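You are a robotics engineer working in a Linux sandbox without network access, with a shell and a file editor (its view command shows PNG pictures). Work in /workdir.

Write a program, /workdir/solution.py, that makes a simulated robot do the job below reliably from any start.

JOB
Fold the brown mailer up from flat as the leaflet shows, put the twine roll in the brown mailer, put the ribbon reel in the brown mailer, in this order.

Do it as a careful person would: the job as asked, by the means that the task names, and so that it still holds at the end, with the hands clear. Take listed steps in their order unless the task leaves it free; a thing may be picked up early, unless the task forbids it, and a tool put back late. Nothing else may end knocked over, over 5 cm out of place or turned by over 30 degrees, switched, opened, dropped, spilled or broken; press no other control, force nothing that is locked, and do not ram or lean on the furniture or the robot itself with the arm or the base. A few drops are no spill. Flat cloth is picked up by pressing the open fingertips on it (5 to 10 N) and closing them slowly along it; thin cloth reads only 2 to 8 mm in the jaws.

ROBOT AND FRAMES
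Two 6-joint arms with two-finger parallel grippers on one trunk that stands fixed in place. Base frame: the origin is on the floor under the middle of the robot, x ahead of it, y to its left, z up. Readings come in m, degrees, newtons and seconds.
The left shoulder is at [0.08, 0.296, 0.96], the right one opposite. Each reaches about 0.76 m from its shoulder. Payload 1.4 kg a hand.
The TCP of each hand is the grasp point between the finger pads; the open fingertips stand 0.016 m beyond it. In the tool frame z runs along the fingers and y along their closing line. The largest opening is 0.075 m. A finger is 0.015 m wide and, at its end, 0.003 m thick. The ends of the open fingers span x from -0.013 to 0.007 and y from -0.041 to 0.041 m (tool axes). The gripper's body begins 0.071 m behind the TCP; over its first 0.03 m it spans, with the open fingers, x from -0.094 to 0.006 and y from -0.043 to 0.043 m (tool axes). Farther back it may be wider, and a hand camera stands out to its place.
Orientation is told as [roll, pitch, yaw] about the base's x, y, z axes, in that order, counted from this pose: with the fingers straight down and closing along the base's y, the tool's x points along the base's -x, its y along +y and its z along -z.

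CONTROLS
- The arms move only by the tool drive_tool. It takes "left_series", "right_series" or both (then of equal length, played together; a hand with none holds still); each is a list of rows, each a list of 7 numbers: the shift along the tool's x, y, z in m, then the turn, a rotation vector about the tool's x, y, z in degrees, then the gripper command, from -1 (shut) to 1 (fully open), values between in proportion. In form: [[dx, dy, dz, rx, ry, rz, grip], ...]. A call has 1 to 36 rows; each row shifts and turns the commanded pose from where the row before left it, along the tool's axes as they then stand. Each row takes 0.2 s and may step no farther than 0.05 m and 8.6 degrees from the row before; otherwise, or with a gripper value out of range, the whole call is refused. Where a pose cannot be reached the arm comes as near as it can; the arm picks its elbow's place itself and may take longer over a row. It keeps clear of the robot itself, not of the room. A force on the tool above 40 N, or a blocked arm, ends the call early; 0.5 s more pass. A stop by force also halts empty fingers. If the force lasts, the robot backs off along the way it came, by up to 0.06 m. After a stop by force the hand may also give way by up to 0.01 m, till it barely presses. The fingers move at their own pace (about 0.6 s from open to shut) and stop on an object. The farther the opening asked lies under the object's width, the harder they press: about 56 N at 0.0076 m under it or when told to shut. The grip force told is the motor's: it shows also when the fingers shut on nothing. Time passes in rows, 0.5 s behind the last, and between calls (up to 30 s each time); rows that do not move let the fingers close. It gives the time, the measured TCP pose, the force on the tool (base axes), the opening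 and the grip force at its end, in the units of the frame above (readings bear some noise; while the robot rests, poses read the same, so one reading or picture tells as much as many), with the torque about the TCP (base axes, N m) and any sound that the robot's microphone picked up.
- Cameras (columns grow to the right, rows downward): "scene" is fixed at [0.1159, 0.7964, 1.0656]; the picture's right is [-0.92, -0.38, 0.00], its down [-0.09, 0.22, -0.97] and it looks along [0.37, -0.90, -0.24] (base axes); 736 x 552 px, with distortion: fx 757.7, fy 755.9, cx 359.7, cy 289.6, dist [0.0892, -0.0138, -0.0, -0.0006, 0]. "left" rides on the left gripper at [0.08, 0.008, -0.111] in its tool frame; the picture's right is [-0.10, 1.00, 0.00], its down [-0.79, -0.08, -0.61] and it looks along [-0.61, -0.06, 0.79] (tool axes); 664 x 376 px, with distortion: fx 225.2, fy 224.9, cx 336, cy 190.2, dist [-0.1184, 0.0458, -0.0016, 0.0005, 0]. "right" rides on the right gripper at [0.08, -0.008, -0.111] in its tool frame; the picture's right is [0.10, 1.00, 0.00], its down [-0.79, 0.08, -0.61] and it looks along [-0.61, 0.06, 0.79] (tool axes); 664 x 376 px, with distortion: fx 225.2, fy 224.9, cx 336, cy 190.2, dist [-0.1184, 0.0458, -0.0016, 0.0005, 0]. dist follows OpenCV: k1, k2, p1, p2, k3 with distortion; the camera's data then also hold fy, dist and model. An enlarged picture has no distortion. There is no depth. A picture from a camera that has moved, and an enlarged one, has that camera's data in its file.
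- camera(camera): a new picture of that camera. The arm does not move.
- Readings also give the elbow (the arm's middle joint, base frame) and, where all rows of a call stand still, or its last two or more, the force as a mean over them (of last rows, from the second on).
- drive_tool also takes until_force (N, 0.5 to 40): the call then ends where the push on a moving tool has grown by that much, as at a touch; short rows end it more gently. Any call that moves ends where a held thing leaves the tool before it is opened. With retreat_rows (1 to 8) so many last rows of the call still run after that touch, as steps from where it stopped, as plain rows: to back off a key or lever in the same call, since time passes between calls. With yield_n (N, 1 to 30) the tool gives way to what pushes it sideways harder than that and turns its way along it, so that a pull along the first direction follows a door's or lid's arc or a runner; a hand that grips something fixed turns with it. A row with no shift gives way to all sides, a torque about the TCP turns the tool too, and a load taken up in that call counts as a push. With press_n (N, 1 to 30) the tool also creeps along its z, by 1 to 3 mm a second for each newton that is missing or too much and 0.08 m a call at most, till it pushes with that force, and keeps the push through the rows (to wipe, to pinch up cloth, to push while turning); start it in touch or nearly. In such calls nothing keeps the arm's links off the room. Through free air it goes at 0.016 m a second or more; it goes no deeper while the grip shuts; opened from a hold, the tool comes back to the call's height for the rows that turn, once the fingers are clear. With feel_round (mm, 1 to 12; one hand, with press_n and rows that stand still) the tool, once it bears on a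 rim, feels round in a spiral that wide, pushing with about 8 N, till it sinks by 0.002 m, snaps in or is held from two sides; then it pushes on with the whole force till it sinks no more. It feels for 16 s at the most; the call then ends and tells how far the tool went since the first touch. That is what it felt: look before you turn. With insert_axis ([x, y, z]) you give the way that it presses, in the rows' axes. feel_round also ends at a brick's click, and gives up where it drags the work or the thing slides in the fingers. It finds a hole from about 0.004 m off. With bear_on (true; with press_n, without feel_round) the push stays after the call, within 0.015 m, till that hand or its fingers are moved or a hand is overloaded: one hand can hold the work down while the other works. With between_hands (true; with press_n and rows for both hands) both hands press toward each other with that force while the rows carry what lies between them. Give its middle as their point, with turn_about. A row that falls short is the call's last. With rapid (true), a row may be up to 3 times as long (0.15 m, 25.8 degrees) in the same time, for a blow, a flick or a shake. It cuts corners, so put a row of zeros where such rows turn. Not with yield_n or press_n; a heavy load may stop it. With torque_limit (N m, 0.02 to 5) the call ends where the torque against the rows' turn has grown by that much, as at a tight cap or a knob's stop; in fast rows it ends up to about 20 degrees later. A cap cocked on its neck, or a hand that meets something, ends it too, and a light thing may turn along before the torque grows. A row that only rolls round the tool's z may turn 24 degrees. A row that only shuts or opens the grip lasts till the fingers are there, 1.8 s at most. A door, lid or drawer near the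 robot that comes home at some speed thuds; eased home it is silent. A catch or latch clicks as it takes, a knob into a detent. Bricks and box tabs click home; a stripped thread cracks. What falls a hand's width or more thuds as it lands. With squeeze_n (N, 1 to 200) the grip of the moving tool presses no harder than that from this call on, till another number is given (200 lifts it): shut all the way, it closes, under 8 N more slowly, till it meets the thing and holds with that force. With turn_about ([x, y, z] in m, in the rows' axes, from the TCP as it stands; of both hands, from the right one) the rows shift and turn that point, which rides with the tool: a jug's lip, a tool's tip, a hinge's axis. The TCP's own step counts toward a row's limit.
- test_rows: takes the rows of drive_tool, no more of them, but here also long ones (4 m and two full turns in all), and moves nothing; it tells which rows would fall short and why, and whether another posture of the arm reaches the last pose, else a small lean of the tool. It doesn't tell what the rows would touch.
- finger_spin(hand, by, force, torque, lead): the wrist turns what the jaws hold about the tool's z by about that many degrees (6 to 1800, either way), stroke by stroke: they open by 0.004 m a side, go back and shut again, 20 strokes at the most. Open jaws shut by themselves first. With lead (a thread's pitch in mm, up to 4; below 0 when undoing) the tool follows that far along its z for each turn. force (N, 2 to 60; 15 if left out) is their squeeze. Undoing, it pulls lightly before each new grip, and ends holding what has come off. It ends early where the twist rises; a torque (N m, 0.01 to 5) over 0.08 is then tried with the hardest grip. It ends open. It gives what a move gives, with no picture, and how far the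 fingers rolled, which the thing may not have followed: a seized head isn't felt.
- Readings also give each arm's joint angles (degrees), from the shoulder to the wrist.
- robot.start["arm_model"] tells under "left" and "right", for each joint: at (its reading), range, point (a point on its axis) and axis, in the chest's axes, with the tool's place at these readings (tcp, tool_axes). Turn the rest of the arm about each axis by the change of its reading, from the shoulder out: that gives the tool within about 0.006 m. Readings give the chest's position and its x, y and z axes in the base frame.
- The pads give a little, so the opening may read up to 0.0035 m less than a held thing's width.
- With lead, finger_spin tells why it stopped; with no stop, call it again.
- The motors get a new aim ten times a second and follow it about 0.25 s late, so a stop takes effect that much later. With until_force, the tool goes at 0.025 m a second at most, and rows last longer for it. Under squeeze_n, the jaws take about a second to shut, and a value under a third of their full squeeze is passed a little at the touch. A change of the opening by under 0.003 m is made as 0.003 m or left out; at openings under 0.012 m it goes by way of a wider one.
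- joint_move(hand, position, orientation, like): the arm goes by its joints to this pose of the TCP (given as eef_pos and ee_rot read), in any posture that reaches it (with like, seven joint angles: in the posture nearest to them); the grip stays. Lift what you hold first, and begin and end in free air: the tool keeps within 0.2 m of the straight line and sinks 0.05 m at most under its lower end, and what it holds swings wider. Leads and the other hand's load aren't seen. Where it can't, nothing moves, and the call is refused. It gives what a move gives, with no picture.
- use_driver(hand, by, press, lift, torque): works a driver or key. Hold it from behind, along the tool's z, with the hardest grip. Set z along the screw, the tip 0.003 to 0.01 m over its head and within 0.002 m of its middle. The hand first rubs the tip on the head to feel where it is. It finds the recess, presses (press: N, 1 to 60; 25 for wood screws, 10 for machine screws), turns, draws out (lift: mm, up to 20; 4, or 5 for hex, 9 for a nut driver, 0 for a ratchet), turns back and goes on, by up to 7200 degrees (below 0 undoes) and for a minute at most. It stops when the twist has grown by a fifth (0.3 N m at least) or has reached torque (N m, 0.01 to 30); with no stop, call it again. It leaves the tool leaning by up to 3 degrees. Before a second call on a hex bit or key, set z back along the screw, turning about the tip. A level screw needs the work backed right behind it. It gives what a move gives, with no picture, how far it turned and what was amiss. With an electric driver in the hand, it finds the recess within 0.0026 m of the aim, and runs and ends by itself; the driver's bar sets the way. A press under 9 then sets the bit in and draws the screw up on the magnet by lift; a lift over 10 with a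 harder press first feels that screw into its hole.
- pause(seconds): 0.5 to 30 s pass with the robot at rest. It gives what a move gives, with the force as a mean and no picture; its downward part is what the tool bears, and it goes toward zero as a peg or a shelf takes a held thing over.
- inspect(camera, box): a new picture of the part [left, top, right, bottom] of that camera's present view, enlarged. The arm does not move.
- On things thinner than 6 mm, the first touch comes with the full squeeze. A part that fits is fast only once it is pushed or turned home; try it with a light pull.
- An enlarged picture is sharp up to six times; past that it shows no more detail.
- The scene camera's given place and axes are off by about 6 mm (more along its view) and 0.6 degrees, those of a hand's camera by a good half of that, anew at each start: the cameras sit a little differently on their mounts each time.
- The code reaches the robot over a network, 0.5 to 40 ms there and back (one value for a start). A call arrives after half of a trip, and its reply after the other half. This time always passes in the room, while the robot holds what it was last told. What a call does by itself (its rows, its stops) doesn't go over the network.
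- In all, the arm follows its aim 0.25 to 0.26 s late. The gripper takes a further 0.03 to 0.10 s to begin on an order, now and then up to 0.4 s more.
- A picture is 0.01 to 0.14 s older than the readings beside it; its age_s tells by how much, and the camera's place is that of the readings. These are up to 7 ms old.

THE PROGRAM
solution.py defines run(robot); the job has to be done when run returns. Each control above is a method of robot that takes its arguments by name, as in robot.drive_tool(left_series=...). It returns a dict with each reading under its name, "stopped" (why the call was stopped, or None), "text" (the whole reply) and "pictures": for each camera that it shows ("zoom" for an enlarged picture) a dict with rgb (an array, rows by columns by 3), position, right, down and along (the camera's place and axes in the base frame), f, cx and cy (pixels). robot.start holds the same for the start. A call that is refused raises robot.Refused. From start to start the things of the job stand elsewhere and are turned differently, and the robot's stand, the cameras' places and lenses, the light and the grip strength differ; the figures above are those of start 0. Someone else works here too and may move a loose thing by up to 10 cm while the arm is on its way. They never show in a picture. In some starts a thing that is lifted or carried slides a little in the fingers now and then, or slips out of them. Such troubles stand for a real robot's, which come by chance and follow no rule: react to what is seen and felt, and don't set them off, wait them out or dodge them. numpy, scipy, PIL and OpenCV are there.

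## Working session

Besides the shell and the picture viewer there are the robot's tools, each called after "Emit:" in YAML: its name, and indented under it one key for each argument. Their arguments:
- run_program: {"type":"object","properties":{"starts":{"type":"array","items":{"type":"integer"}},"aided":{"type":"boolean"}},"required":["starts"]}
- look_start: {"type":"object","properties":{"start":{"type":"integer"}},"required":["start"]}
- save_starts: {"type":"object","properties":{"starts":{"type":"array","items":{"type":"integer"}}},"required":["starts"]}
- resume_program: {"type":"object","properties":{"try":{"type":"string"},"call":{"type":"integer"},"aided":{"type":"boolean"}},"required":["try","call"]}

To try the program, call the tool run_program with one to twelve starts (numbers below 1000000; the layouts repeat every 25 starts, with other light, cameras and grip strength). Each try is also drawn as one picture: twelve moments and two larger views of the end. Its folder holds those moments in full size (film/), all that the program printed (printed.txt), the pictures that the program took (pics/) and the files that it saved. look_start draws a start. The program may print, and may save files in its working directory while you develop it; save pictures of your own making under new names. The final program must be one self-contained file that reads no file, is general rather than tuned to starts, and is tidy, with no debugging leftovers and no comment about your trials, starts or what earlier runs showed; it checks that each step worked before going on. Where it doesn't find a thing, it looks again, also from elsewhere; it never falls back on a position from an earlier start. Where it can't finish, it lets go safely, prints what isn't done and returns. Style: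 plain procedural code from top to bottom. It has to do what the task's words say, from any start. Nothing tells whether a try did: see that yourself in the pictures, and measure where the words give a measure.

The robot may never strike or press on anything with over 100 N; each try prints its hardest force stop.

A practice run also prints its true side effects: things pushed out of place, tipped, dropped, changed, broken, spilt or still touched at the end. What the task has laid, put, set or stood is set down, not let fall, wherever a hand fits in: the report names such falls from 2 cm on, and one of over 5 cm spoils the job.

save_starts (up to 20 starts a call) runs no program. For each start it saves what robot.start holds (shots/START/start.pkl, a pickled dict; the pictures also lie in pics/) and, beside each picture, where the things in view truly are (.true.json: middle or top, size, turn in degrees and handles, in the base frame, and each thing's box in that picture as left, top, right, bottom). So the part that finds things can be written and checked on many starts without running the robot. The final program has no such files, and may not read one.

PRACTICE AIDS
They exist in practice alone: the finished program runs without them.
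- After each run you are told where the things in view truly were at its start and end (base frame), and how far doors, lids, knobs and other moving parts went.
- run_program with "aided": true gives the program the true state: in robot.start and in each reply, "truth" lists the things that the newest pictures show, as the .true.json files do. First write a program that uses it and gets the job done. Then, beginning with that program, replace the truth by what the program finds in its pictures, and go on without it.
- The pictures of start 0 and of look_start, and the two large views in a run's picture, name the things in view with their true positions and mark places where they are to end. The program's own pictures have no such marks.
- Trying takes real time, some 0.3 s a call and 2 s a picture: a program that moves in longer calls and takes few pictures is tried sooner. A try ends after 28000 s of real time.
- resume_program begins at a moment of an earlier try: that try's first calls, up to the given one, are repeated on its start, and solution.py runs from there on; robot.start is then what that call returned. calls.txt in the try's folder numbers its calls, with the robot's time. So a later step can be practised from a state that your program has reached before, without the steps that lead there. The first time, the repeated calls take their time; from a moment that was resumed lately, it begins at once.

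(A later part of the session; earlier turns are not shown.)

Emit:
run_program:
  starts: [0,19,21,2,4,1,5,6,10,14,18,23]
  aided: true

```text
start 0: the program ran to its end; ended at 940 s after 561 calls; force stops 0; side effects: none; picture: runs/056_start0/film.png
truly, at the start (base frame, m): brown mailer middle [0.504, 0.139, 0.741], turned 169.0 degrees; twine roll middle [0.394, 0.313, 0.759], turned -74.0 degrees; brown mailer inside top [0.503, 0.135, 0.743], turned 169.0 degrees; ribbon reel middle [0.471, -0.162, 0.75], turned -115.0 degrees; brown mailer right inner wall middle [0.333, 0.172, 0.741], turned to -0.0 degrees (shut 90.0, open 0.0); brown mailer right wall top middle [0.362, 0.166, 0.741], turned to -0.0 degrees (shut 90.0, open 0.0); brown mailer right front ear middle [0.413, 0.235, 0.741], turned to -0.0 degrees (shut 90.0, open 0.0); brown mailer right outer wall middle [0.391, 0.161, 0.741], turned to -0.0 degrees (shut 90.0, open 0.0); brown mailer right back ear middle [0.385, 0.084, 0.741], turned to 0.0 degrees (shut 90.0, open 0.0); brown mailer front wall middle [0.519, 0.216, 0.741], turned to 0.0 degrees (shut 90.0, open 0.0); brown mailer right lid wing middle [0.381, 0.005, 0.741], turned to 0.0 degrees (shut 90.0, open 0.0); brown mailer back wall middle [0.49, 0.063, 0.741], turned to -0.0 degrees (shut 90.0, open 0.0); brown mailer lid middle [0.475, -0.012, 0.741], turned to -0.0 degrees (shut 90.0, open 0.0); brown mailer left front ear middle [0.624, 0.195, 0.741], turned to -0.0 degrees (shut 90.0, open 0.0); brown mailer left outer wall middle [0.617, 0.118, 0.741], turned to -0.0 degrees (shut 90.0, open 0.0); brown mailer left back ear middle [0.595, 0.044, 0.741], turned to 0.0 degrees (shut 90.0, open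 0.0)
truly, at the end (base frame, m): brown mailer middle [0.476, -0.002, 0.741], turned -98.0 degrees; twine roll middle [0.481, 0.383, 0.759], turned -74.0 degrees; brown mailer inside top [0.48, -0.002, 0.743], turned -98.0 degrees; ribbon reel middle [0.624, -0.21, 0.75], turned -116.0 degrees; brown mailer right inner wall middle [0.453, -0.166, 0.766], turned to 12.2 degrees (shut 90.0, open 0.0); brown mailer right wall top middle [0.456, -0.145, 0.747], turned to 27.7 degrees (shut 90.0, open 0.0); brown mailer left inner wall middle [0.5, 0.169, 0.751], turned to 18.0 degrees (shut 90.0, open 0.0); brown mailer right front ear middle [0.422, -0.095, 0.77], turned to 49.3 degrees (shut 90.0, open 0.0); brown mailer right lid wing middle [0.542, -0.108, 0.841], turned to 1.1 degrees (shut 90.0, open 0.0); brown mailer left front ear middle [0.453, 0.087, 0.771], turned to 90.0 degrees (shut 90.0, open 0.0); brown mailer left wall top middle [0.496, 0.142, 0.742], turned to -0.1 degrees (shut 90.0, open 0.0); brown mailer right outer wall middle [0.46, -0.116, 0.743], turned to 3.8 degrees (shut 90.0, open 0.0); brown mailer left outer wall middle [0.492, 0.112, 0.742], turned to 0.8 degrees (shut 90.0, open 0.0); brown mailer right back ear middle [0.501, -0.094, 0.772], turned to 83.4 degrees (shut 90.0, open 0.0); brown mailer left lid wing middle [0.569, 0.082, 0.841], turned to 0.5 degrees (shut 90.0, open 0.0); brown mailer left back ear middle [0.525, 0.078, 0.772], turned to 87.1 degrees (shut 90.0, open 0.0)
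truly, parts that move: brown mailer right inner wall turns from 90 (shut) to 0 (open) degrees: -0 at the start, -0.3 to 41.9 on the way, 12.2 at the end; brown mailer right wall top turns from 90 (shut) to 0 (open) degrees: -0 at the start, -0 to 71.4 on the way, 27.7 at the end; brown mailer right front ear turns from 90 (shut) to 0 (open) degrees: -0 at the start, -3.2 to 161 on the way, 49.3 at the end; brown mailer right outer wall turns from 90 (shut) to 0 (open) degrees: -0 at the start, -0.3 to 28.2 on the way, 3.8 at the end; brown mailer right back ear turns from 90 (shut) to 0 (open) degrees: 0 at the start, 0 to 140.6 on the way, 83.4 at the end; brown mailer front wall turns from 90 (shut) to 0 (open) degrees: 0 at the start, 0 to 136.1 on the way, 76.9 at the end; brown mailer right lid wing turns from 90 (shut) to 0 (open) degrees: 0 at the start, 0 to 1.2 on the way, 1.1 at the end; brown mailer back wall turns from 90 (shut) to 0 (open) degrees: -0 at the start, -0.1 to 128.5 on the way, 74.1 at the end
Stopped, because the tab of the right wall is not in its slot. Not done: fold the mailer, put the twine roll in the mailer, put the ribbon reel in the mailer.

start 19: the program ran to its end; ended at 894 s after 547 calls; force stops 0; side effects: none; picture: runs/056_start19/film.png
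truly, at the start (base frame, m): brown mailer middle [0.387, 0.114, 0.741], turned 49.0 degrees; twine roll middle [0.401, 0.378, 0.759], turned 59.0 degrees; brown mailer inside top [0.384, 0.116, 0.743], turned 49.0 degrees; ribbon reel middle [0.398, -0.122, 0.75], turned -21.0 degrees; brown mailer tuck flap middle [0.216, 0.263, 0.741], turned to -0.0 degrees (shut 90.0, open 0.0); brown mailer right lid wing middle [0.333, 0.288, 0.741], turned to 0.0 degrees (shut 90.0, open 0.0); wooden tray middle [0.465, 0.595, 0.754], turned -90.0 degrees; brown mailer lid middle [0.271, 0.215, 0.741], turned to -0.0 degrees (shut 90.0, open 0.0); brown mailer right back ear middle [0.4, 0.245, 0.741], turned to 0.0 degrees (shut 90.0, open 0.0); brown mailer back wall middle [0.328, 0.165, 0.741], turned to -0.0 degrees (shut 90.0, open 0.0); brown mailer left inner wall middle [0.273, -0.017, 0.741], turned to -0.0 degrees (shut 90.0, open 0.0); brown mailer left lid wing middle [0.207, 0.143, 0.741], turned to 0.0 degrees (shut 90.0, open 0.0); brown mailer left front ear middle [0.374, -0.017, 0.741], turned to -0.0 degrees (shut 90.0, open 0.0)
truly, at the end (base frame, m): brown mailer middle [0.452, 0.017, 0.741], turned -92.0 degrees; twine roll middle [0.588, 0.382, 0.759], turned 58.0 degrees; brown mailer inside top [0.456, 0.017, 0.743], turned -92.0 degrees; ribbon reel middle [0.597, -0.186, 0.75], turned -22.0 degrees; brown mailer left inner wall middle [0.458, 0.19, 0.751], turned to 18.2 degrees (shut 90.0, open 0.0); brown mailer right inner wall middle [0.446, -0.148, 0.767], turned to 12.6 degrees (shut 90.0, open 0.0); brown mailer left wall top middle [0.457, 0.162, 0.742], turned to -0.0 degrees (shut 90.0, open 0.0); brown mailer left front ear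 middle [0.421, 0.103, 0.77], turned to 90.2 degrees (shut 90.0, open 0.0); brown mailer right wall top middle [0.447, -0.127, 0.747], turned to 26.9 degrees (shut 90.0, open 0.0); brown mailer left lid wing middle [0.533, 0.111, 0.842], turned to 0.3 degrees (shut 90.0, open 0.0); brown mailer left outer wall middle [0.456, 0.132, 0.742], turned to 0.7 degrees (shut 90.0, open 0.0); brown mailer right lid wing middle [0.526, -0.081, 0.842], turned to 1.3 degrees (shut 90.0, open 0.0); brown mailer right front ear middle [0.415, -0.066, 0.77], turned to 89.9 degrees (shut 90.0, open 0.0); brown mailer left back ear middle [0.49, 0.101, 0.771], turned to 89.4 degrees (shut 90.0, open 0.0); brown mailer right outer wall middle [0.448, -0.097, 0.744], turned to 4.3 degrees (shut 90.0, open 0.0); brown mailer right back ear middle [0.485, -0.07, 0.771], turned to 85.9 degrees (shut 90.0, open 0.0)
truly, parts that move: brown mailer tuck flap turns from 90 (shut) to 0 (open) degrees: -0 at the start, -0 to 46.2 on the way, 22 at the end; brown mailer right lid wing turns from 90 (shut) to 0 (open) degrees: 0 at the start, 0 to 1.4 on the way, 1.3 at the end; brown mailer lid turns from 90 (shut) to 0 (open) degrees: -0 at the start, -20.5 to 43.5 on the way, -2.4 at the end; brown mailer right back ear turns from 90 (shut) to 0 (open) degrees: 0 at the start, 0 to 144.9 on the way, 85.9 at the end; brown mailer back wall turns from 90 (shut) to 0 (open) degrees: -0 at the start, -0.1 to 131.7 on the way, 76.3 at the end; brown mailer left inner wall turns from 90 (shut) to 0 (open) degrees: -0 at the start, -0.4 to 46.3 on the way, 18.2 at the end; brown mailer left lid wing turns from 90 (shut) to 0 (open) degrees: 0 at the start, 0 to 0.5 on the way, 0.3 at the end; brown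 mailer left front ear turns from 90 (shut) to 0 (open) degrees: -0 at the start, -2.3 to 157.1 on the way, 90.2 at the end
Stopped, because the tab of the right wall is not in its slot. Not done: fold the mailer, put the twine roll in the mailer, put the ribbon reel in the mailer.

start 21: the program ran to its end; ended at 954 s after 586 calls; force stops 0; side effects: none; picture: runs/056_start21/film.png
truly, at the start (base frame, m): brown mailer middle [0.521, -0.139, 0.741], turned 114.0 degrees; twine roll middle [0.442, 0.263, 0.759], turned -50.0 degrees; brown mailer inside top [0.517, -0.141, 0.743], turned 114.0 degrees; ribbon reel middle [0.344, -0.349, 0.75], turned 116.0 degrees; brown mailer right inner wall middle [0.451, 0.02, 0.741], turned to -0.0 degrees (shut 90.0, open 0.0); brown mailer right wall top middle [0.463, -0.007, 0.741], turned to -0.0 degrees (shut 90.0, open 0.0); brown mailer right back ear middle [0.408, -0.072, 0.741], turned to 0.0 degrees (shut 90.0, open 0.0); brown mailer tuck flap middle [0.313, -0.231, 0.741], turned to -0.0 degrees (shut 90.0, open 0.0); brown mailer right outer wall middle [0.475, -0.034, 0.741], turned to -0.0 degrees (shut 90.0, open 0.0); brown mailer right lid wing middle [0.34, -0.114, 0.741], turned to 0.0 degrees (shut 90.0, open 0.0); brown mailer lid middle [0.379, -0.202, 0.741], turned to -0.0 degrees (shut 90.0, open 0.0); brown mailer left lid wing middle [0.417, -0.29, 0.741], turned to 0.0 degrees (shut 90.0, open 0.0); brown mailer back wall middle [0.449, -0.171, 0.741], turned to -0.0 degrees (shut 90.0, open 0.0); brown mailer right front ear middle [0.548, -0.01, 0.741], turned to -0.0 degrees (shut 90.0, open 0.0); brown mailer left back ear middle [0.494, -0.268, 0.741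], turned to 0.0 degrees (shut 90.0, open 0.0); brown mailer left outer wall middle [0.567, -0.245, 0.741], turned to -0.0 degrees (shut 90.0, open 0.0)
truly, at the end (base frame, m): brown mailer middle [0.433, -0.004, 0.741], turned -84.0 degrees; twine roll middle [0.581, 0.266, 0.759], turned -51.0 degrees; brown mailer inside top [0.437, -0.004, 0.743], turned -84.0 degrees; ribbon reel middle [0.586, -0.319, 0.75], turned 117.0 degrees; brown mailer left inner wall middle [0.415, 0.168, 0.75], turned to 15.9 degrees (shut 90.0, open 0.0); brown mailer right wall top middle [0.446, -0.124, 0.787], turned to 42.4 degrees (shut 90.0, open 0.0); wooden tray middle [0.465, 0.495, 0.754], turned -90.0 degrees; brown mailer right inner wall middle [0.443, -0.1, 0.799], turned to 66.2 degrees (shut 90.0, open 0.0); brown mailer left wall top middle [0.418, 0.14, 0.742], turned to 0.1 degrees (shut 90.0, open 0.0); brown mailer left lid wing middle [0.503, 0.1, 0.841], turned to -0.0 degrees (shut 90.0, open 0.0); brown mailer right front ear middle [0.409, -0.093, 0.77], turned to 87.7 degrees (shut 90.0, open 0.0); brown mailer right outer wall middle [0.444, -0.108, 0.762], turned to 51.5 degrees (shut 90.0, open 0.0); brown mailer left front ear middle [0.39, 0.081, 0.77], turned to 80.4 degrees (shut 90.0, open 0.0); brown mailer left outer wall middle [0.421, 0.11, 0.742], turned to 0.6 degrees (shut 90.0, open 0.0); brown mailer right lid wing middle [0.524, -0.091, 0.841], turned to -1.4 degrees (shut 90.0, open 0.0); brown mailer left back ear middle [0.461, 0.087, 0.772], turned to 82.7 degrees (shut 90.0, open 0.0)
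truly, parts that move: brown mailer right inner wall turns from 90 (shut) to 0 (open) degrees: -0 at the start, -0.3 to 110.9 on the way, 66.2 at the end; brown mailer right wall top turns from 90 (shut) to 0 (open) degrees: -0 at the start, -0 to 96.6 on the way, 42.4 at the end; brown mailer right back ear turns from 90 (shut) to 0 (open) degrees: 0 at the start, 0 to 148.8 on the way, 88.6 at the end; brown mailer tuck flap turns from 90 (shut) to 0 (open) degrees: -0 at the start, -0 to 45.3 on the way, 19.6 at the end; brown mailer right outer wall turns from 90 (shut) to 0 (open) degrees: -0 at the start, -0.3 to 90.2 on the way, 51.5 at the end; brown mailer right lid wing turns from 90 (shut) to 0 (open) degrees: 0 at the start, -1.8 to 0.8 on the way, -1.4 at the end; brown mailer lid turns from 90 (shut) to 0 (open) degrees: -0 at the start, -11 to 16.1 on the way, -0.8 at the end; brown mailer left lid wing turns from 90 (shut) to 0 (open) degrees: 0 at the start, 0 to 0.7 on the way, -0 at the end
Stopped, because the tab of the right wall is not in its slot. Not done: fold the mailer, put the twine roll in the mailer, put the ribbon reel in the mailer.

start 2: the program ran to its end; ended at 876 s after 509 calls; force stops 0; side effects: none; picture: runs/056_start2/film.png
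truly, at the start (base frame, m): brown mailer middle [0.472, -0.096, 0.741], turned -18.0 degrees; twine roll middle [0.355, 0.209, 0.759], turned -156.0 degrees; brown mailer inside top [0.473, -0.092, 0.743], turned -18.0 degrees; ribbon reel middle [0.337, -0.369, 0.75], turned -27.0 degrees; brown mailer left back ear middle [0.394, 0.01, 0.741], turned to 0.0 degrees (shut 90.0, open 0.0); brown mailer left lid wing middle [0.429, 0.081, 0.741], turned to 0.0 degrees (shut 90.0, open 0.0); brown mailer left inner wall middle [0.307, -0.042, 0.741], turned to -0.0 degrees (shut 90.0, open 0.0); brown mailer left wall top middle [0.334, -0.051, 0.741], turned to -0.0 degrees (shut 90.0, open 0.0); brown mailer left outer wall middle [0.363, -0.06, 0.741], turned to -0.0 degrees (shut 90.0, open 0.0); brown mailer left front ear middle [0.346, -0.136, 0.741], turned to -0.0 degrees (shut 90.0, open 0.0); brown mailer back wall middle [0.496, -0.022, 0.741], turned to -0.0 degrees (shut 90.0, open 0.0); brown mailer lid middle [0.52, 0.051, 0.741], turned to -0.0 degrees (shut 90.0, open 0.0); brown mailer tuck flap middle [0.543, 0.12, 0.741], turned to -0.0 degrees (shut 90.0, open 0.0); brown mailer front wall middle [0.448, -0.17, 0.741], turned to 0.0 degrees (shut 90.0, open 0.0); brown mailer right lid wing middle [0.612, 0.022, 0.741], turned to 0.0 degrees (shut 90.0, open 0.0); brown mailer right back ear middle [0.598, -0.056, 0.741], turned to 0.0 degrees (shut 90.0, open 0.0)
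truly, at the end (base frame, m): brown mailer middle [0.433, -0.015, 0.741], turned -87.0 degrees; twine roll middle [0.582, 0.214, 0.759], turned -155.0 degrees; brown mailer inside top [0.437, -0.014, 0.743], turned -87.0 degrees; ribbon reel middle [0.428, -0.395, 0.75], turned -27.0 degrees; wooden tray middle [0.415, 0.445, 0.754], turned -90.0 degrees; brown mailer right inner wall middle [0.44, -0.187, 0.749], turned to 15.8 degrees (shut 90.0, open 0.0); brown mailer left inner wall middle [0.425, 0.158, 0.748], turned to 14.1 degrees (shut 90.0, open 0.0); brown mailer right wall top middle [0.439, -0.159, 0.742], turned to -0.0 degrees (shut 90.0, open 0.0); brown mailer right front ear middle [0.403, -0.099, 0.77], turned to 95.3 degrees (shut 90.0, open 0.0); brown mailer right outer wall middle [0.438, -0.129, 0.742], turned to 0.1 degrees (shut 90.0, open 0.0); brown mailer left wall top middle [0.426, 0.13, 0.742], turned to 0.8 degrees (shut 90.0, open 0.0); brown mailer left front ear middle [0.396, 0.066, 0.77], turned to 96.4 degrees (shut 90.0, open 0.0); brown mailer left outer wall middle [0.428, 0.1, 0.742], turned to 0.0 degrees (shut 90.0, open 0.0); brown mailer right back ear middle [0.514, -0.118, 0.743], turned to 0.2 degrees (shut 90.0, open 0.0); brown mailer left back ear middle [0.505, 0.096, 0.743], turned to 0.3 degrees (shut 90.0, open 0.0); brown mailer front wall middle [0.377, -0.017, 0.767], turned to 81.1 degrees (shut 90.0, open 0.0)
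truly, parts that move: brown mailer left back ear turns from 90 (shut) to 0 (open) degrees: 0 at the start, 0 to 0.5 on the way, 0.3 at the end; brown mailer left lid wing turns from 90 (shut) to 0 (open) degrees: 0 at the start, -12.4 to 0.5 on the way, -1 at the end; brown mailer left inner wall turns from 90 (shut) to 0 (open) degrees: -0 at the start, -0 to 34.7 on the way, 14.1 at the end; brown mailer left wall top turns from 90 (shut) to 0 (open) degrees: -0 at the start, -0 to 10.8 on the way, 0.8 at the end; brown mailer left outer wall turns from 90 (shut) to 0 (open) degrees: -0 at the start, -0.3 to 1 on the way, 0 at the end; brown mailer left front ear turns from 90 (shut) to 0 (open) degrees: -0 at the start, -5.2 to 161.4 on the way, 96.4 at the end; brown mailer back wall turns from 90 (shut) to 0 (open) degrees: -0 at the start, -0.1 to 18 on the way, 3.8 at the end; brown mailer lid turns from 90 (shut) to 0 (open) degrees: -0 at the start, -0 to 143 on the way, 48.8 at the end
Stopped, because the left back ear is not caught. Not done: fold the mailer, put the twine roll in the mailer, put the ribbon reel in the mailer.

start 4: the program ran to its end; ended at 195 s after 176 calls; force stops 1, the hardest at 40 N; side effects: none; picture: runs/056_start4/film.png
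truly, at the start (base frame, m): brown mailer middle [0.484, 0.028, 0.741], turned -81.0 degrees; twine roll middle [0.654, 0.236, 0.759], turned -110.0 degrees; brown mailer inside top [0.488, 0.028, 0.743], turned -81.0 degrees; ribbon reel middle [0.539, -0.25, 0.75], turned 77.0 degrees; brown mailer left front ear middle [0.392, 0.122, 0.741], turned to -0.0 degrees (shut 90.0, open 0.0); brown mailer left inner wall middle [0.458, 0.199, 0.741], turned to -0.0 degrees (shut 90.0, open 0.0); brown mailer left wall top middle [0.462, 0.171, 0.741], turned to -0.0 degrees (shut 90.0, open 0.0); brown mailer left outer wall middle [0.467, 0.141, 0.741], turned to -0.0 degrees (shut 90.0, open 0.0); brown mailer front wall middle [0.407, 0.016, 0.741], turned to 0.0 degrees (shut 90.0, open 0.0); brown mailer left back ear middle [0.544, 0.145, 0.741], turned to 0.0 degrees (shut 90.0, open 0.0); brown mailer back wall middle [0.562, 0.04, 0.741], turned to -0.0 degrees (shut 90.0, open 0.0); brown mailer left lid wing middle [0.623, 0.146, 0.741], turned to 0.0 degrees (shut 90.0, open 0.0); brown mailer right front ear middle [0.425, -0.09, 0.741], turned to -0.0 degrees (shut 90.0, open 0.0); brown mailer right outer wall middle [0.502, -0.086, 0.741], turned to -0.0 degrees (shut 90.0, open 0.0); brown mailer lid middle [0.637, 0.051, 0.741], turned to -0.0 degrees (shut 90.0, open 0.0); brown mailer right back ear middle [0.576, -0.067, 0.741], turned to 0.0 degrees (shut 90.0, open 0.0)
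truly, at the end (base frame, m): brown mailer middle [0.484, 0.028, 0.741], turned -81.0 degrees; twine roll middle [0.745, 0.267, 0.759], turned -108.0 degrees; brown mailer inside top [0.488, 0.028, 0.743], turned -81.0 degrees; ribbon reel middle [0.539, -0.25, 0.75], turned 77.0 degrees; brown mailer left inner wall middle [0.458, 0.199, 0.741], turned to -0.0 degrees (shut 90.0, open 0.0); brown mailer left wall top middle [0.462, 0.171, 0.741], turned to -0.0 degrees (shut 90.0, open 0.0); brown mailer left front ear middle [0.392, 0.122, 0.741], turned to -0.0 degrees (shut 90.0, open 0.0); brown mailer left outer wall middle [0.467, 0.141, 0.741], turned to -0.0 degrees (shut 90.0, open 0.0); brown mailer right front ear middle [0.425, -0.09, 0.741], turned to -0.0 degrees (shut 90.0, open 0.0); brown mailer right inner wall middle [0.511, -0.144, 0.741], turned to -0.0 degrees (shut 90.0, open 0.0); brown mailer right wall top middle [0.506, -0.116, 0.741], turned to -0.0 degrees (shut 90.0, open 0.0); brown mailer left back ear middle [0.544, 0.145, 0.741], turned to 0.0 degrees (shut 90.0, open 0.0); brown mailer right outer wall middle [0.502, -0.086, 0.741], turned to -0.0 degrees (shut 90.0, open 0.0); wooden tray middle [0.565, 0.545, 0.754], turned -90.0 degrees; brown mailer front wall middle [0.407, 0.016, 0.741], turned to 0.0 degrees (shut 90.0, open 0.0); brown mailer left lid wing middle [0.623, 0.146, 0.741], turned to 0.0 degrees (shut 90.0, open 0.0)
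truly, parts that move: brown mailer left front ear turns from 90 (shut) to 0 (open) degrees: -0 at the start, -0 to -0 on the way, -0 at the end; brown mailer left inner wall turns from 90 (shut) to 0 (open) degrees: -0 at the start, -0 to -0 on the way, -0 at the end; brown mailer left wall top turns from 90 (shut) to 0 (open) degrees: -0 at the start, -0 to -0 on the way, -0 at the end; brown mailer left outer wall turns from 90 (shut) to 0 (open) degrees: -0 at the start, -0 to -0 on the way, -0 at the end; brown mailer front wall turns from 90 (shut) to 0 (open) degrees: 0 at the start, 0 to 0 on the way, 0 at the end; brown mailer left back ear turns from 90 (shut) to 0 (open) degrees: 0 at the start, 0 to 0 on the way, 0 at the end; brown mailer back wall turns from 90 (shut) to 0 (open) degrees: -0 at the start, -0 to -0 on the way, -0 at the end; brown mailer left lid wing turns from 90 (shut) to 0 (open) degrees: 0 at the start, 0 to 0 on the way, 0 at the end
Stopped, because the twine roll could not be picked up. Not done: fold the mailer, put the twine roll in the mailer, put the ribbon reel in the mailer.

start 1: the program ran to its end; ended at 905 s after 547 calls; force stops 0; side effects: none; picture: runs/056_start1/film.png
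truly, at the start (base frame, m): brown mailer middle [0.451, -0.003, 0.741], turned -104.0 degrees; twine roll middle [0.454, 0.301, 0.759], turned -32.0 degrees; brown mailer inside top [0.455, -0.004, 0.743], turned -104.0 degrees; ribbon reel middle [0.453, -0.247, 0.75], turned -46.0 degrees; wooden tray middle [0.465, 0.595, 0.754], turned -90.0 degrees; brown mailer right inner wall middle [0.408, -0.171, 0.741], turned to -0.0 degrees (shut 90.0, open 0.0); brown mailer right wall top middle [0.415, -0.143, 0.741], turned to -0.0 degrees (shut 90.0, open 0.0); brown mailer left front ear middle [0.403, 0.12, 0.741], turned to -0.0 degrees (shut 90.0, open 0.0)
truly, at the end (base frame, m): brown mailer middle [0.423, 0.032, 0.741], turned -90.0 degrees; twine roll middle [0.592, 0.306, 0.759], turned -32.0 degrees; brown mailer inside top [0.427, 0.032, 0.743], turned -90.0 degrees; ribbon reel middle [0.626, -0.252, 0.75], turned -46.0 degrees; brown mailer left inner wall middle [0.424, 0.205, 0.749], turned to 15.5 degrees (shut 90.0, open 0.0); brown mailer left wall top middle [0.424, 0.177, 0.742], turned to -0.2 degrees (shut 90.0, open 0.0); brown mailer left front ear middle [0.389, 0.121, 0.77], turned to 79.6 degrees (shut 90.0, open 0.0); brown mailer left lid wing middle [0.507, 0.128, 0.84], turned to 0.6 degrees (shut 90.0, open 0.0); brown mailer left outer wall middle [0.424, 0.147, 0.742], turned to 0.6 degrees (shut 90.0, open 0.0); brown mailer right wall top middle [0.423, -0.089, 0.786], turned to 47.4 degrees (shut 90.0, open 0.0); brown mailer left back ear middle [0.462, 0.118, 0.772], turned to 86.0 degrees (shut 90.0, open 0.0); brown mailer right inner wall middle [0.423, -0.064, 0.797], turned to 64.5 degrees (shut 90.0, open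 0.0); brown mailer right outer wall middle [0.423, -0.073, 0.762], turned to 51.4 degrees (shut 90.0, open 0.0); brown mailer right lid wing middle [0.507, -0.064, 0.84], turned to -0.5 degrees (shut 90.0, open 0.0); brown mailer right front ear middle [0.389, -0.054, 0.77], turned to 87.4 degrees (shut 90.0, open 0.0); brown mailer tuck flap middle [0.523, 0.032, 0.909], turned to 18.7 degrees (shut 90.0, open 0.0)
truly, parts that move: brown mailer right inner wall turns from 90 (shut) to 0 (open) degrees: -0 at the start, -0.4 to 110.4 on the way, 64.5 at the end; brown mailer right wall top turns from 90 (shut) to 0 (open) degrees: -0 at the start, -0.1 to 86.1 on the way, 47.4 at the end; brown mailer left front ear turns from 90 (shut) to 0 (open) degrees: -0 at the start, -3.4 to 158.8 on the way, 79.6 at the end; brown mailer left inner wall turns from 90 (shut) to 0 (open) degrees: -0 at the start, -0 to 41 on the way, 15.5 at the end; brown mailer left wall top turns from 90 (shut) to 0 (open) degrees: -0 at the start, -0.4 to 10.2 on the way, -0.2 at the end; brown mailer left outer wall turns from 90 (shut) to 0 (open) degrees: -0 at the start, -0.3 to 6.5 on the way, 0.6 at the end; brown mailer front wall turns from 90 (shut) to 0 (open) degrees: 0 at the start, 0 to 136.2 on the way, 79.7 at the end; brown mailer left back ear turns from 90 (shut) to 0 (open) degrees: 0 at the start, 0 to 144.6 on the way, 86 at the end
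Stopped, because the tab of the right wall is not in its slot. Not done: fold the mailer, put the twine roll in the mailer, put the ribbon reel in the mailer.

start 5: the program ran to its end; ended at 888 s after 543 calls; force stops 0; side effects: none; picture: runs/056_start5/film.png
truly, at the start (base frame, m): brown mailer middle [0.379, -0.084, 0.741], turned -137.0 degrees; twine roll middle [0.454, 0.185, 0.759], turned -13.0 degrees; brown mailer inside top [0.382, -0.087, 0.743], turned -137.0 degrees; ribbon reel middle [0.385, -0.376, 0.75], turned 34.0 degrees; wooden tray middle [0.415, 0.445, 0.754], turned -90.0 degrees; brown mailer right back ear middle [0.353, -0.213, 0.741], turned to 0.0 degrees (shut 90.0, open 0.0); brown mailer right inner wall middle [0.252, -0.203, 0.741], turned to 0.0 degrees (shut 90.0, open 0.0); brown mailer right wall top middle [0.273, -0.183, 0.741], turned to -0.0 degrees (shut 90.0, open 0.0); brown mailer right outer wall middle [0.295, -0.163, 0.741], turned to -0.0 degrees (shut 90.0, open 0.0); brown mailer right lid wing middle [0.415, -0.263, 0.741], turned to 0.0 degrees (shut 90.0, open 0.0); brown mailer right front ear middle [0.248, -0.102, 0.741], turned to -0.0 degrees (shut 90.0, open 0.0); brown mailer back wall middle [0.432, -0.141, 0.741], turned to -0.0 degrees (shut 90.0, open 0.0); brown mailer lid middle [0.485, -0.196, 0.741], turned to -0.0 degrees (shut 90.0, open 0.0); brown mailer front wall middle [0.326, -0.027, 0.741], turned to 0.0 degrees (shut 90.0, open 0.0); brown mailer tuck flap middle [0.534, -0.249, 0.741], turned to -0.0 degrees (shut 90.0, open 0.0); brown mailer left back ear middle [0.509, -0.066, 0.741], turned to 0.0 degrees (shut 90.0, open 0.0)
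truly, at the end (base frame, m): brown mailer middle [0.463, -0.045, 0.741], turned -94.0 degrees; twine roll middle [0.593, 0.2, 0.759], turned -12.0 degrees; brown mailer inside top [0.467, -0.045, 0.743], turned -94.0 degrees; ribbon reel middle [0.589, -0.377, 0.75], turned 34.0 degrees; wooden tray middle [0.415, 0.445, 0.754], turned -90.0 degrees; brown mailer right wall top middle [0.455, -0.165, 0.786], turned to 51.0 degrees (shut 90.0, open 0.0); brown mailer right inner wall middle [0.457, -0.139, 0.796], turned to 64.3 degrees (shut 90.0, open 0.0); brown mailer right front ear middle [0.424, -0.128, 0.77], turned to 87.0 degrees (shut 90.0, open 0.0); brown mailer right outer wall middle [0.456, -0.149, 0.762], turned to 51.5 degrees (shut 90.0, open 0.0); brown mailer right lid wing middle [0.541, -0.146, 0.84], turned to 0.2 degrees (shut 90.0, open 0.0); brown mailer right back ear middle [0.495, -0.134, 0.772], turned to 83.5 degrees (shut 90.0, open 0.0); brown mailer left inner wall middle [0.474, 0.128, 0.749], turned to 14.8 degrees (shut 90.0, open 0.0); brown mailer left wall top middle [0.472, 0.1, 0.742], turned to -0.1 degrees (shut 90.0, open 0.0); brown mailer front wall middle [0.407, -0.041, 0.767], turned to 81.3 degrees (shut 90.0, open 0.0); brown mailer left front ear middle [0.435, 0.041, 0.77], turned to 93.4 degrees (shut 90.0, open 0.0); brown mailer tuck flap middle [0.565, -0.051, 0.909], turned to 14.2 degrees (shut 90.0, open 0.0)
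truly, parts that move: brown mailer right back ear turns from 90 (shut) to 0 (open) degrees: 0 at the start, 0 to 140.5 on the way, 83.5 at the end; brown mailer right inner wall turns from 90 (shut) to 0 (open) degrees: 0 at the start, -0.3 to 110.6 on the way, 64.3 at the end; brown mailer right wall top turns from 90 (shut) to 0 (open) degrees: -0 at the start, -0 to 90.8 on the way, 51 at the end; brown mailer right outer wall turns from 90 (shut) to 0 (open) degrees: -0 at the start, -0.3 to 89.9 on the way, 51.5 at the end; brown mailer right lid wing turns from 90 (shut) to 0 (open) degrees: 0 at the start, 0 to 0.2 on the way, 0.2 at the end; brown mailer right front ear turns from 90 (shut) to 0 (open) degrees: -0 at the start, -3.3 to 152.6 on the way, 87 at the end; brown mailer back wall turns from 90 (shut) to 0 (open) degrees: -0 at the start, -0 to 124.6 on the way, 71.6 at the end; brown mailer lid turns from 90 (shut) to 0 (open) degrees: -0 at the start, -10.8 to 12.9 on the way, -0.4 at the end
Stopped, because the tab of the right wall is not in its slot. Not done: fold the mailer, put the twine roll in the mailer, put the ribbon reel in the mailer.

start 6: the program ran to its end; ended at 896 s after 543 calls; force stops 0; side effects: none; picture: runs/056_start6/film.png
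truly, at the start (base frame, m): brown mailer middle [0.438, -0.144, 0.741], turned -55.0 degrees; twine roll middle [0.459, 0.229, 0.759], turned 170.0 degrees; brown mailer inside top [0.442, -0.142, 0.743], turned -55.0 degrees; ribbon reel middle [0.491, -0.386, 0.75], turned 157.0 degrees; wooden tray middle [0.515, 0.445, 0.754], turned -90.0 degrees; brown mailer right front ear middle [0.438, -0.276, 0.741], turned to -0.0 degrees (shut 90.0, open 0.0); brown mailer front wall middle [0.375, -0.189, 0.741], turned to 0.0 degrees (shut 90.0, open 0.0); brown mailer right wall top middle [0.522, -0.262, 0.741], turned to -0.0 degrees (shut 90.0, open 0.0); brown mailer right inner wall middle [0.539, -0.286, 0.741], turned to -0.0 degrees (shut 90.0, open 0.0); brown mailer right outer wall middle [0.505, -0.238, 0.741], turned to -0.0 degrees (shut 90.0, open 0.0)
truly, at the end (base frame, m): brown mailer middle [0.464, -0.027, 0.741], turned -90.0 degrees; twine roll middle [0.632, 0.232, 0.759], turned 170.0 degrees; brown mailer inside top [0.468, -0.027, 0.743], turned -90.0 degrees; ribbon reel middle [0.481, -0.391, 0.75], turned 157.0 degrees; brown mailer right wall top middle [0.464, -0.149, 0.787], turned to 27.3 degrees (shut 90.0, open 0.0); brown mailer right inner wall middle [0.464, -0.127, 0.803], turned to 69.0 degrees (shut 90.0, open 0.0); brown mailer right front ear middle [0.431, -0.113, 0.77], turned to 87.8 degrees (shut 90.0, open 0.0); wooden tray middle [0.515, 0.445, 0.754], turned -90.0 degrees; brown mailer right outer wall middle [0.464, -0.132, 0.762], turned to 51.7 degrees (shut 90.0, open 0.0); brown mailer left inner wall middle [0.464, 0.146, 0.75], turned to 16.7 degrees (shut 90.0, open 0.0); brown mailer right lid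 wing middle [0.546, -0.123, 0.841], turned to 0.1 degrees (shut 90.0, open 0.0); brown mailer left wall top middle [0.464, 0.118, 0.742], turned to -0.0 degrees (shut 90.0, open 0.0); brown mailer right back ear middle [0.502, -0.113, 0.772], turned to 86.3 degrees (shut 90.0, open 0.0); brown mailer left front ear middle [0.431, 0.056, 0.77], turned to 94.3 degrees (shut 90.0, open 0.0); brown mailer left outer wall middle [0.464, 0.088, 0.742], turned to 0.8 degrees (shut 90.0, open 0.0); brown mailer left lid wing middle [0.546, 0.069, 0.841], turned to 0.2 degrees (shut 90.0, open 0.0)
truly, parts that move: brown mailer right front ear turns from 90 (shut) to 0 (open) degrees: -0 at the start, -3.7 to 161.5 on the way, 87.8 at the end; brown mailer front wall turns from 90 (shut) to 0 (open) degrees: 0 at the start, 0 to 136.4 on the way, 81.4 at the end; brown mailer right wall top turns from 90 (shut) to 0 (open) degrees: -0 at the start, -3 to 99 on the way, 27.3 at the end; brown mailer right inner wall turns from 90 (shut) to 0 (open) degrees: -0 at the start, -0.2 to 124.4 on the way, 69 at the end; brown mailer right outer wall turns from 90 (shut) to 0 (open) degrees: -0 at the start, -0.3 to 91.7 on the way, 51.7 at the end; brown mailer left inner wall turns from 90 (shut) to 0 (open) degrees: -0 at the start, -0 to 43.8 on the way, 16.7 at the end; brown mailer left lid wing turns from 90 (shut) to 0 (open) degrees: 0 at the start, 0 to 0.4 on the way, 0.2 at the end; brown mailer left wall top turns from 90 (shut) to 0 (open) degrees: -0 at the start, -0 to 13.4 on the way, -0 at the end
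Stopped, because the tab of the right wall is not in its slot. Not done: fold the mailer, put the twine roll in the mailer, put the ribbon reel in the mailer.

start 10: the program ran to its end; ended at 1134 s after 704 calls; force stops 0; side effects: none; picture: runs/056_start10/film.png
truly, at the start (base frame, m): brown mailer middle [0.405, 0.015, 0.741], turned -76.0 degrees; twine roll middle [0.451, 0.285, 0.759], turned -15.0 degrees; brown mailer inside top [0.409, 0.016, 0.743], turned -76.0 degrees; ribbon reel middle [0.593, -0.148, 0.75], turned -171.0 degrees; wooden tray middle [0.465, 0.545, 0.754], turned -90.0 degrees; brown mailer left inner wall middle [0.364, 0.184, 0.741], turned to -0.0 degrees (shut 90.0, open 0.0); brown mailer right inner wall middle [0.446, -0.154, 0.741], turned to -0.0 degrees (shut 90.0, open 0.0); brown mailer left wall top middle [0.371, 0.156, 0.741], turned to -0.0 degrees (shut 90.0, open 0.0); brown mailer right wall top middle [0.439, -0.125, 0.741], turned to -0.0 degrees (shut 90.0, open 0.0); brown mailer right front ear middle [0.356, -0.107, 0.741], turned to -0.0 degrees (shut 90.0, open 0.0)
truly, at the end (base frame, m): brown mailer middle [0.461, 0.035, 0.741], turned -91.0 degrees; twine roll middle [0.467, 0.073, 0.762], turned -17.0 degrees; brown mailer inside top [0.465, 0.034, 0.743], turned -91.0 degrees; ribbon reel middle [0.453, 0.011, 0.753], turned -172.0 degrees; brown mailer left lid wing middle [0.515, 0.13, 0.845], turned to 0.9 degrees (shut 90.0, open 0.0); brown mailer left wall top middle [0.462, 0.12, 0.794], turned to 94.9 degrees (shut 90.0, open 0.0); brown mailer left outer wall middle [0.462, 0.123, 0.768], turned to 89.5 degrees (shut 90.0, open 0.0); brown mailer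 left inner wall middle [0.462, 0.116, 0.768], turned to 84.3 degrees (shut 90.0, open 0.0); wooden tray middle [0.465, 0.545, 0.754], turned -90.0 degrees; brown mailer right lid wing middle [0.513, -0.062, 0.845], turned to -0.8 degrees (shut 90.0, open 0.0); brown mailer tuck flap middle [0.512, 0.034, 0.917], turned to 12.7 degrees (shut 90.0, open 0.0); brown mailer right wall top middle [0.46, -0.051, 0.794], turned to 94.1 degrees (shut 90.0, open 0.0); brown mailer right outer wall middle [0.46, -0.054, 0.768], turned to 89.5 degrees (shut 90.0, open 0.0); brown mailer front wall middle [0.409, 0.035, 0.768], turned to 89.3 degrees (shut 90.0, open 0.0); brown mailer right inner wall middle [0.46, -0.047, 0.768], turned to 85.1 degrees (shut 90.0, open 0.0); brown mailer lid middle [0.514, 0.034, 0.844], turned to -2.8 degrees (shut 90.0, open 0.0)
truly, parts that move: brown mailer left inner wall turns from 90 (shut) to 0 (open) degrees: -0 at the start, -0 to 110.2 on the way, 84.3 at the end; brown mailer right inner wall turns from 90 (shut) to 0 (open) degrees: -0 at the start, -0.3 to 108.6 on the way, 85.1 at the end; brown mailer left wall top turns from 90 (shut) to 0 (open) degrees: -0 at the start, -0.1 to 99 on the way, 94.9 at the end; brown mailer right wall top turns from 90 (shut) to 0 (open) degrees: -0 at the start, -0.2 to 131.6 on the way, 94.1 at the end; brown mailer right front ear turns from 90 (shut) to 0 (open) degrees: -0 at the start, -2.9 to 156 on the way, 89.4 at the end; brown mailer left outer wall turns from 90 (shut) to 0 (open) degrees: -0 at the start, -0.2 to 90.4 on the way, 89.5 at the end; brown mailer left front ear turns from 90 (shut) to 0 (open) degrees: -0 at the start, -2.9 to 155.3 on the way, 89.4 at the end; brown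 mailer left back ear turns from 90 (shut) to 0 (open) degrees: 0 at the start, 0 to 146.6 on the way, 89.4 at the end
The mailer is folded, with the twine roll and the ribbon reel in it.

start 14: the program ran to its end; ended at 1086 s after 660 calls; force stops 0; side effects: none; picture: runs/056_start14/film.png
truly, at the start (base frame, m): brown mailer middle [0.449, 0.096, 0.741], turned -106.0 degrees; twine roll middle [0.406, 0.307, 0.759], turned 156.0 degrees; brown mailer inside top [0.453, 0.095, 0.743], turned -106.0 degrees; ribbon reel middle [0.534, -0.111, 0.75], turned -5.0 degrees; wooden tray middle [0.515, 0.595, 0.754], turned -90.0 degrees; brown mailer left front ear middle [0.405, 0.221, 0.741], turned to -0.0 degrees (shut 90.0, open 0.0); brown mailer right inner wall middle [0.401, -0.071, 0.741], turned to -0.0 degrees (shut 90.0, open 0.0); brown mailer left inner wall middle [0.497, 0.263, 0.741], turned to -0.0 degrees (shut 90.0, open 0.0); brown mailer right wall top middle [0.409, -0.043, 0.741], turned to -0.0 degrees (shut 90.0, open 0.0); brown mailer left wall top middle [0.489, 0.235, 0.741], turned to -0.0 degrees (shut 90.0, open 0.0)
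truly, at the end (base frame, m): brown mailer middle [0.46, 0.01, 0.741], turned -100.0 degrees; twine roll middle [0.597, 0.393, 0.759], turned 156.0 degrees; brown mailer inside top [0.464, 0.009, 0.743], turned -100.0 degrees; ribbon reel middle [0.648, -0.218, 0.75], turned -5.0 degrees; brown mailer right lid wing middle [0.497, -0.095, 0.845], turned to -1.3 degrees (shut 90.0, open 0.0); brown mailer left wall top middle [0.482, 0.128, 0.787], turned to 54.5 degrees (shut 90.0, open 0.0); brown mailer left inner wall middle [0.477, 0.102, 0.794], turned to 64.6 degrees (shut 90.0, open 0.0); brown mailer right wall top middle [0.445, -0.074, 0.794], turned to 92.8 degrees (shut 90.0, open 0.0); brown mailer left front ear middle [0.446, 0.099, 0.767], turned to 88.8 degrees (shut 90.0, open 0.0); brown mailer left lid wing middle [0.532, 0.094, 0.845], turned to -1.3 degrees (shut 90.0, open 0.0); brown mailer left outer wall middle [0.479, 0.113, 0.762], turned to 51.8 degrees (shut 90.0, open 0.0); brown mailer right outer wall middle [0.444, -0.078, 0.768], turned to 89.5 degrees (shut 90.0, open 0.0); brown mailer right inner wall middle [0.445, -0.071, 0.768], turned to 86.4 degrees (shut 90.0, open 0.0); brown mailer left back ear middle [0.505, 0.089, 0.767], turned to 87.5 degrees (shut 90.0, open 0.0); brown mailer tuck flap middle [0.509, 0.0, 0.916], turned to 22.1 degrees (shut 90.0, open 0.0); brown mailer front wall middle [0.409, 0.019, 0.768], turned to 88.7 degrees (shut 90.0, open 0.0)
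truly, parts that move: brown mailer left front ear turns from 90 (shut) to 0 (open) degrees: -0 at the start, -6 to 159.4 on the way, 88.8 at the end; brown mailer right inner wall turns from 90 (shut) to 0 (open) degrees: -0 at the start, -0.1 to 110.1 on the way, 86.4 at the end; brown mailer left inner wall turns from 90 (shut) to 0 (open) degrees: -0 at the start, -0 to 111.2 on the way, 64.6 at the end; brown mailer right wall top turns from 90 (shut) to 0 (open) degrees: -0 at the start, -0 to 95 on the way, 92.8 at the end; brown mailer left wall top turns from 90 (shut) to 0 (open) degrees: -0 at the start, -0.4 to 98.9 on the way, 54.5 at the end; brown mailer left outer wall turns from 90 (shut) to 0 (open) degrees: -0 at the start, -0.3 to 90.5 on the way, 51.8 at the end; brown mailer front wall turns from 90 (shut) to 0 (open) degrees: 0 at the start, 0 to 137.5 on the way, 88.7 at the end; brown mailer left back ear turns from 90 (shut) to 0 (open) degrees: 0 at the start, 0 to 147 on the way, 87.5 at the end
Stopped, because the tab of the left wall is not in its slot. Not done: fold the mailer, put the twine roll in the mailer, put the ribbon reel in the mailer.

start 18: the program ran to its end; ended at 812 s after 474 calls; force stops 0; side effects: none; picture: runs/056_start18/film.png
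truly, at the start (base frame, m): brown mailer middle [0.485, 0.187, 0.741], turned 157.0 degrees; twine roll middle [0.509, 0.413, 0.759], turned 128.0 degrees; brown mailer inside top [0.483, 0.183, 0.743], turned 157.0 degrees; ribbon reel middle [0.504, -0.104, 0.75], turned -80.0 degrees; brown mailer right front ear middle [0.415, 0.299, 0.741], turned to -0.0 degrees (shut 90.0, open 0.0); brown mailer right inner wall middle [0.324, 0.254, 0.741], turned to -0.0 degrees (shut 90.0, open 0.0); brown mailer right wall top middle [0.351, 0.243, 0.741], turned to -0.0 degrees (shut 90.0, open 0.0); brown mailer right outer wall middle [0.379, 0.231, 0.741], turned to -0.0 degrees (shut 90.0, open 0.0); brown mailer front wall middle [0.515, 0.259, 0.741], turned to 0.0 degrees (shut 90.0, open 0.0); brown mailer right back ear middle [0.356, 0.158, 0.741], turned to 0.0 degrees (shut 90.0, open 0.0); brown mailer back wall middle [0.454, 0.115, 0.741], turned to -0.0 degrees (shut 90.0, open 0.0); wooden tray middle [0.465, 0.645, 0.754], turned -90.0 degrees; brown mailer right lid wing middle [0.336, 0.081, 0.741], turned to 0.0 degrees (shut 90.0, open 0.0); brown mailer left front ear middle [0.613, 0.216, 0.741], turned to -0.0 degrees (shut 90.0, open 0.0); brown mailer left outer wall middle [0.591, 0.142, 0.741], turned to -0.0 degrees (shut 90.0, open 0.0); brown mailer lid middle [0.425, 0.044, 0.741], turned to -0.0 degrees (shut 90.0, open 0.0)
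truly, at the end (base frame, m): brown mailer middle [0.426, 0.015, 0.741], turned -92.0 degrees; twine roll middle [0.509, 0.413, 0.759], turned 128.0 degrees; brown mailer inside top [0.43, 0.015, 0.743], turned -92.0 degrees; ribbon reel middle [0.589, -0.179, 0.75], turned -83.0 degrees; brown mailer left inner wall middle [0.431, 0.188, 0.749], turned to 17.1 degrees (shut 90.0, open 0.0); brown mailer right inner wall middle [0.421, -0.157, 0.749], turned to 17.3 degrees (shut 90.0, open 0.0); brown mailer left wall top middle [0.43, 0.16, 0.742], turned to -0.2 degrees (shut 90.0, open 0.0); brown mailer left front ear middle [0.395, 0.099, 0.77], turned to 96.6 degrees (shut 90.0, open 0.0); brown mailer right wall top middle [0.421, -0.13, 0.742], turned to -0.1 degrees (shut 90.0, open 0.0); brown mailer left outer wall middle [0.429, 0.13, 0.742], turned to 0.1 degrees (shut 90.0, open 0.0); brown mailer right outer wall middle [0.422, -0.1, 0.742], turned to 0.1 degrees (shut 90.0, open 0.0); brown mailer right front ear middle [0.39, -0.066, 0.77], turned to 97.1 degrees (shut 90.0, open 0.0); brown mailer left lid wing middle [0.539, 0.108, 0.795], turned to -1.1 degrees (shut 90.0, open 0.0); brown mailer left back ear middle [0.505, 0.12, 0.743], turned to 0.6 degrees (shut 90.0, open 0.0); brown mailer right lid wing middle [0.533, -0.084, 0.795], turned to -1.1 degrees (shut 90.0, open 0.0); brown mailer right back ear middle [0.499, -0.094, 0.743], turned to 0.2 degrees (shut 90.0, open 0.0)
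truly, parts that move: brown mailer right front ear turns from 90 (shut) to 0 (open) degrees: -0 at the start, -4 to 162.4 on the way, 97.1 at the end; brown mailer right inner wall turns from 90 (shut) to 0 (open) degrees: -0 at the start, -0.5 to 44.8 on the way, 17.3 at the end; brown mailer right wall top turns from 90 (shut) to 0 (open) degrees: -0 at the start, -0.3 to 4.8 on the way, -0.1 at the end; brown mailer right outer wall turns from 90 (shut) to 0 (open) degrees: -0 at the start, -0.3 to 0.8 on the way, 0.1 at the end; brown mailer front wall turns from 90 (shut) to 0 (open) degrees: 0 at the start, 0 to 136.5 on the way, 81.4 at the end; brown mailer right back ear turns from 90 (shut) to 0 (open) degrees: 0 at the start, 0 to 0.4 on the way, 0.2 at the end; brown mailer back wall turns from 90 (shut) to 0 (open) degrees: -0 at the start, -0.1 to 16.5 on the way, 3 at the end; brown mailer right lid wing turns from 90 (shut) to 0 (open) degrees: 0 at the start, -12.9 to 0.5 on the way, -1.1 at the end
Stopped, because the left back ear is not caught. Not done: fold the mailer, put the twine roll in the mailer, put the ribbon reel in the mailer.

start 23: the program ran to its end; ended at 837 s after 523 calls; force stops 0; side effects: none; picture: runs/056_start23/film.png
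truly, at the start (base frame, m): brown mailer middle [0.423, -0.119, 0.741], turned 13.0 degrees; twine roll middle [0.405, 0.261, 0.759], turned 16.0 degrees; brown mailer inside top [0.422, -0.115, 0.743], turned 13.0 degrees; ribbon reel middle [0.296, -0.317, 0.75], turned -56.0 degrees; brown mailer left front ear middle [0.335, -0.217, 0.741], turned to -0.0 degrees (shut 90.0, open 0.0); brown mailer left lid wing middle [0.295, 0.012, 0.741], turned to 0.0 degrees (shut 90.0, open 0.0); brown mailer front wall middle [0.44, -0.194, 0.741], turned to 0.0 degrees (shut 90.0, open 0.0); brown mailer left outer wall middle [0.31, -0.144, 0.741], turned to -0.0 degrees (shut 90.0, open 0.0); brown mailer left wall top middle [0.281, -0.15, 0.741], turned to -0.0 degrees (shut 90.0, open 0.0); brown mailer left back ear middle [0.301, -0.067, 0.741], turned to 0.0 degrees (shut 90.0, open 0.0); brown mailer left inner wall middle [0.253, -0.156, 0.741], turned to -0.0 degrees (shut 90.0, open 0.0); brown mailer lid middle [0.389, 0.032, 0.741], turned to -0.0 degrees (shut 90.0, open 0.0); brown mailer tuck flap middle [0.373, 0.103, 0.741], turned to -0.0 degrees (shut 90.0, open 0.0); brown mailer back wall middle [0.406, -0.042, 0.741], turned to -0.0 degrees (shut 90.0, open 0.0); brown mailer right front ear middle [0.544, -0.17, 0.741], turned to -0.0 degrees (shut 90.0, open 0.0); brown mailer right lid wing middle [0.483, 0.054, 0.741], turned to 0.0 degrees (shut 90.0, open 0.0)
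truly, at the end (base frame, m): brown mailer middle [0.419, -0.029, 0.741], turned -96.0 degrees; twine roll middle [0.586, 0.288, 0.759], turned 16.0 degrees; brown mailer inside top [0.423, -0.03, 0.743], turned -96.0 degrees; ribbon reel middle [0.571, -0.326, 0.75], turned -56.0 degrees; brown mailer right wall top middle [0.407, -0.15, 0.786], turned to 48.3 degrees (shut 90.0, open 0.0); brown mailer right inner wall middle [0.41, -0.124, 0.796], turned to 65.1 degrees (shut 90.0, open 0.0); brown mailer right lid wing middle [0.493, -0.133, 0.84], turned to -1.3 degrees (shut 90.0, open 0.0); wooden tray middle [0.415, 0.495, 0.754], turned -90.0 degrees; brown mailer right outer wall middle [0.409, -0.134, 0.762], turned to 51.3 degrees (shut 90.0, open 0.0); brown mailer right front ear middle [0.378, -0.111, 0.77], turned to 88.1 degrees (shut 90.0, open 0.0); brown mailer left inner wall middle [0.437, 0.143, 0.75], turned to 16.2 degrees (shut 90.0, open 0.0); brown mailer right back ear middle [0.448, -0.119, 0.772], turned to 85.6 degrees (shut 90.0, open 0.0); brown mailer left wall top middle [0.434, 0.115, 0.742], turned to -0.2 degrees (shut 90.0, open 0.0); brown mailer left front ear middle [0.395, 0.057, 0.77], turned to 94.9 degrees (shut 90.0, open 0.0); brown mailer left outer wall middle [0.431, 0.085, 0.742], turned to 0.7 degrees (shut 90.0, open 0.0); brown mailer left lid wing middle [0.511, 0.058, 0.84], turned to 0.3 degrees (shut 90.0, open 0.0)
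truly, parts that move: brown mailer left front ear turns from 90 (shut) to 0 (open) degrees: -0 at the start, -5.7 to 158.8 on the way, 94.9 at the end; brown mailer left lid wing turns from 90 (shut) to 0 (open) degrees: 0 at the start, 0 to 0.4 on the way, 0.3 at the end; brown mailer front wall turns from 90 (shut) to 0 (open) degrees: 0 at the start, 0 to 137.4 on the way, 81.8 at the end; brown mailer left outer wall turns from 90 (shut) to 0 (open) degrees: -0 at the start, -0.3 to 6.4 on the way, 0.7 at the end; brown mailer left wall top turns from 90 (shut) to 0 (open) degrees: -0 at the start, -0.7 to 5.2 on the way, -0.2 at the end; brown mailer left back ear turns from 90 (shut) to 0 (open) degrees: 0 at the start, 0 to 143.5 on the way, 85.4 at the end; brown mailer left inner wall turns from 90 (shut) to 0 (open) degrees: -0 at the start, -0.1 to 42.6 on the way, 16.2 at the end; brown mailer lid turns from 90 (shut) to 0 (open) degrees: -0 at the start, -8.9 to 13.8 on the way, -1 at the end
Stopped, because the tab of the right wall is not in its slot. Not done: fold the mailer, put the twine roll in the mailer, put the ribbon reel in the mailer.
```

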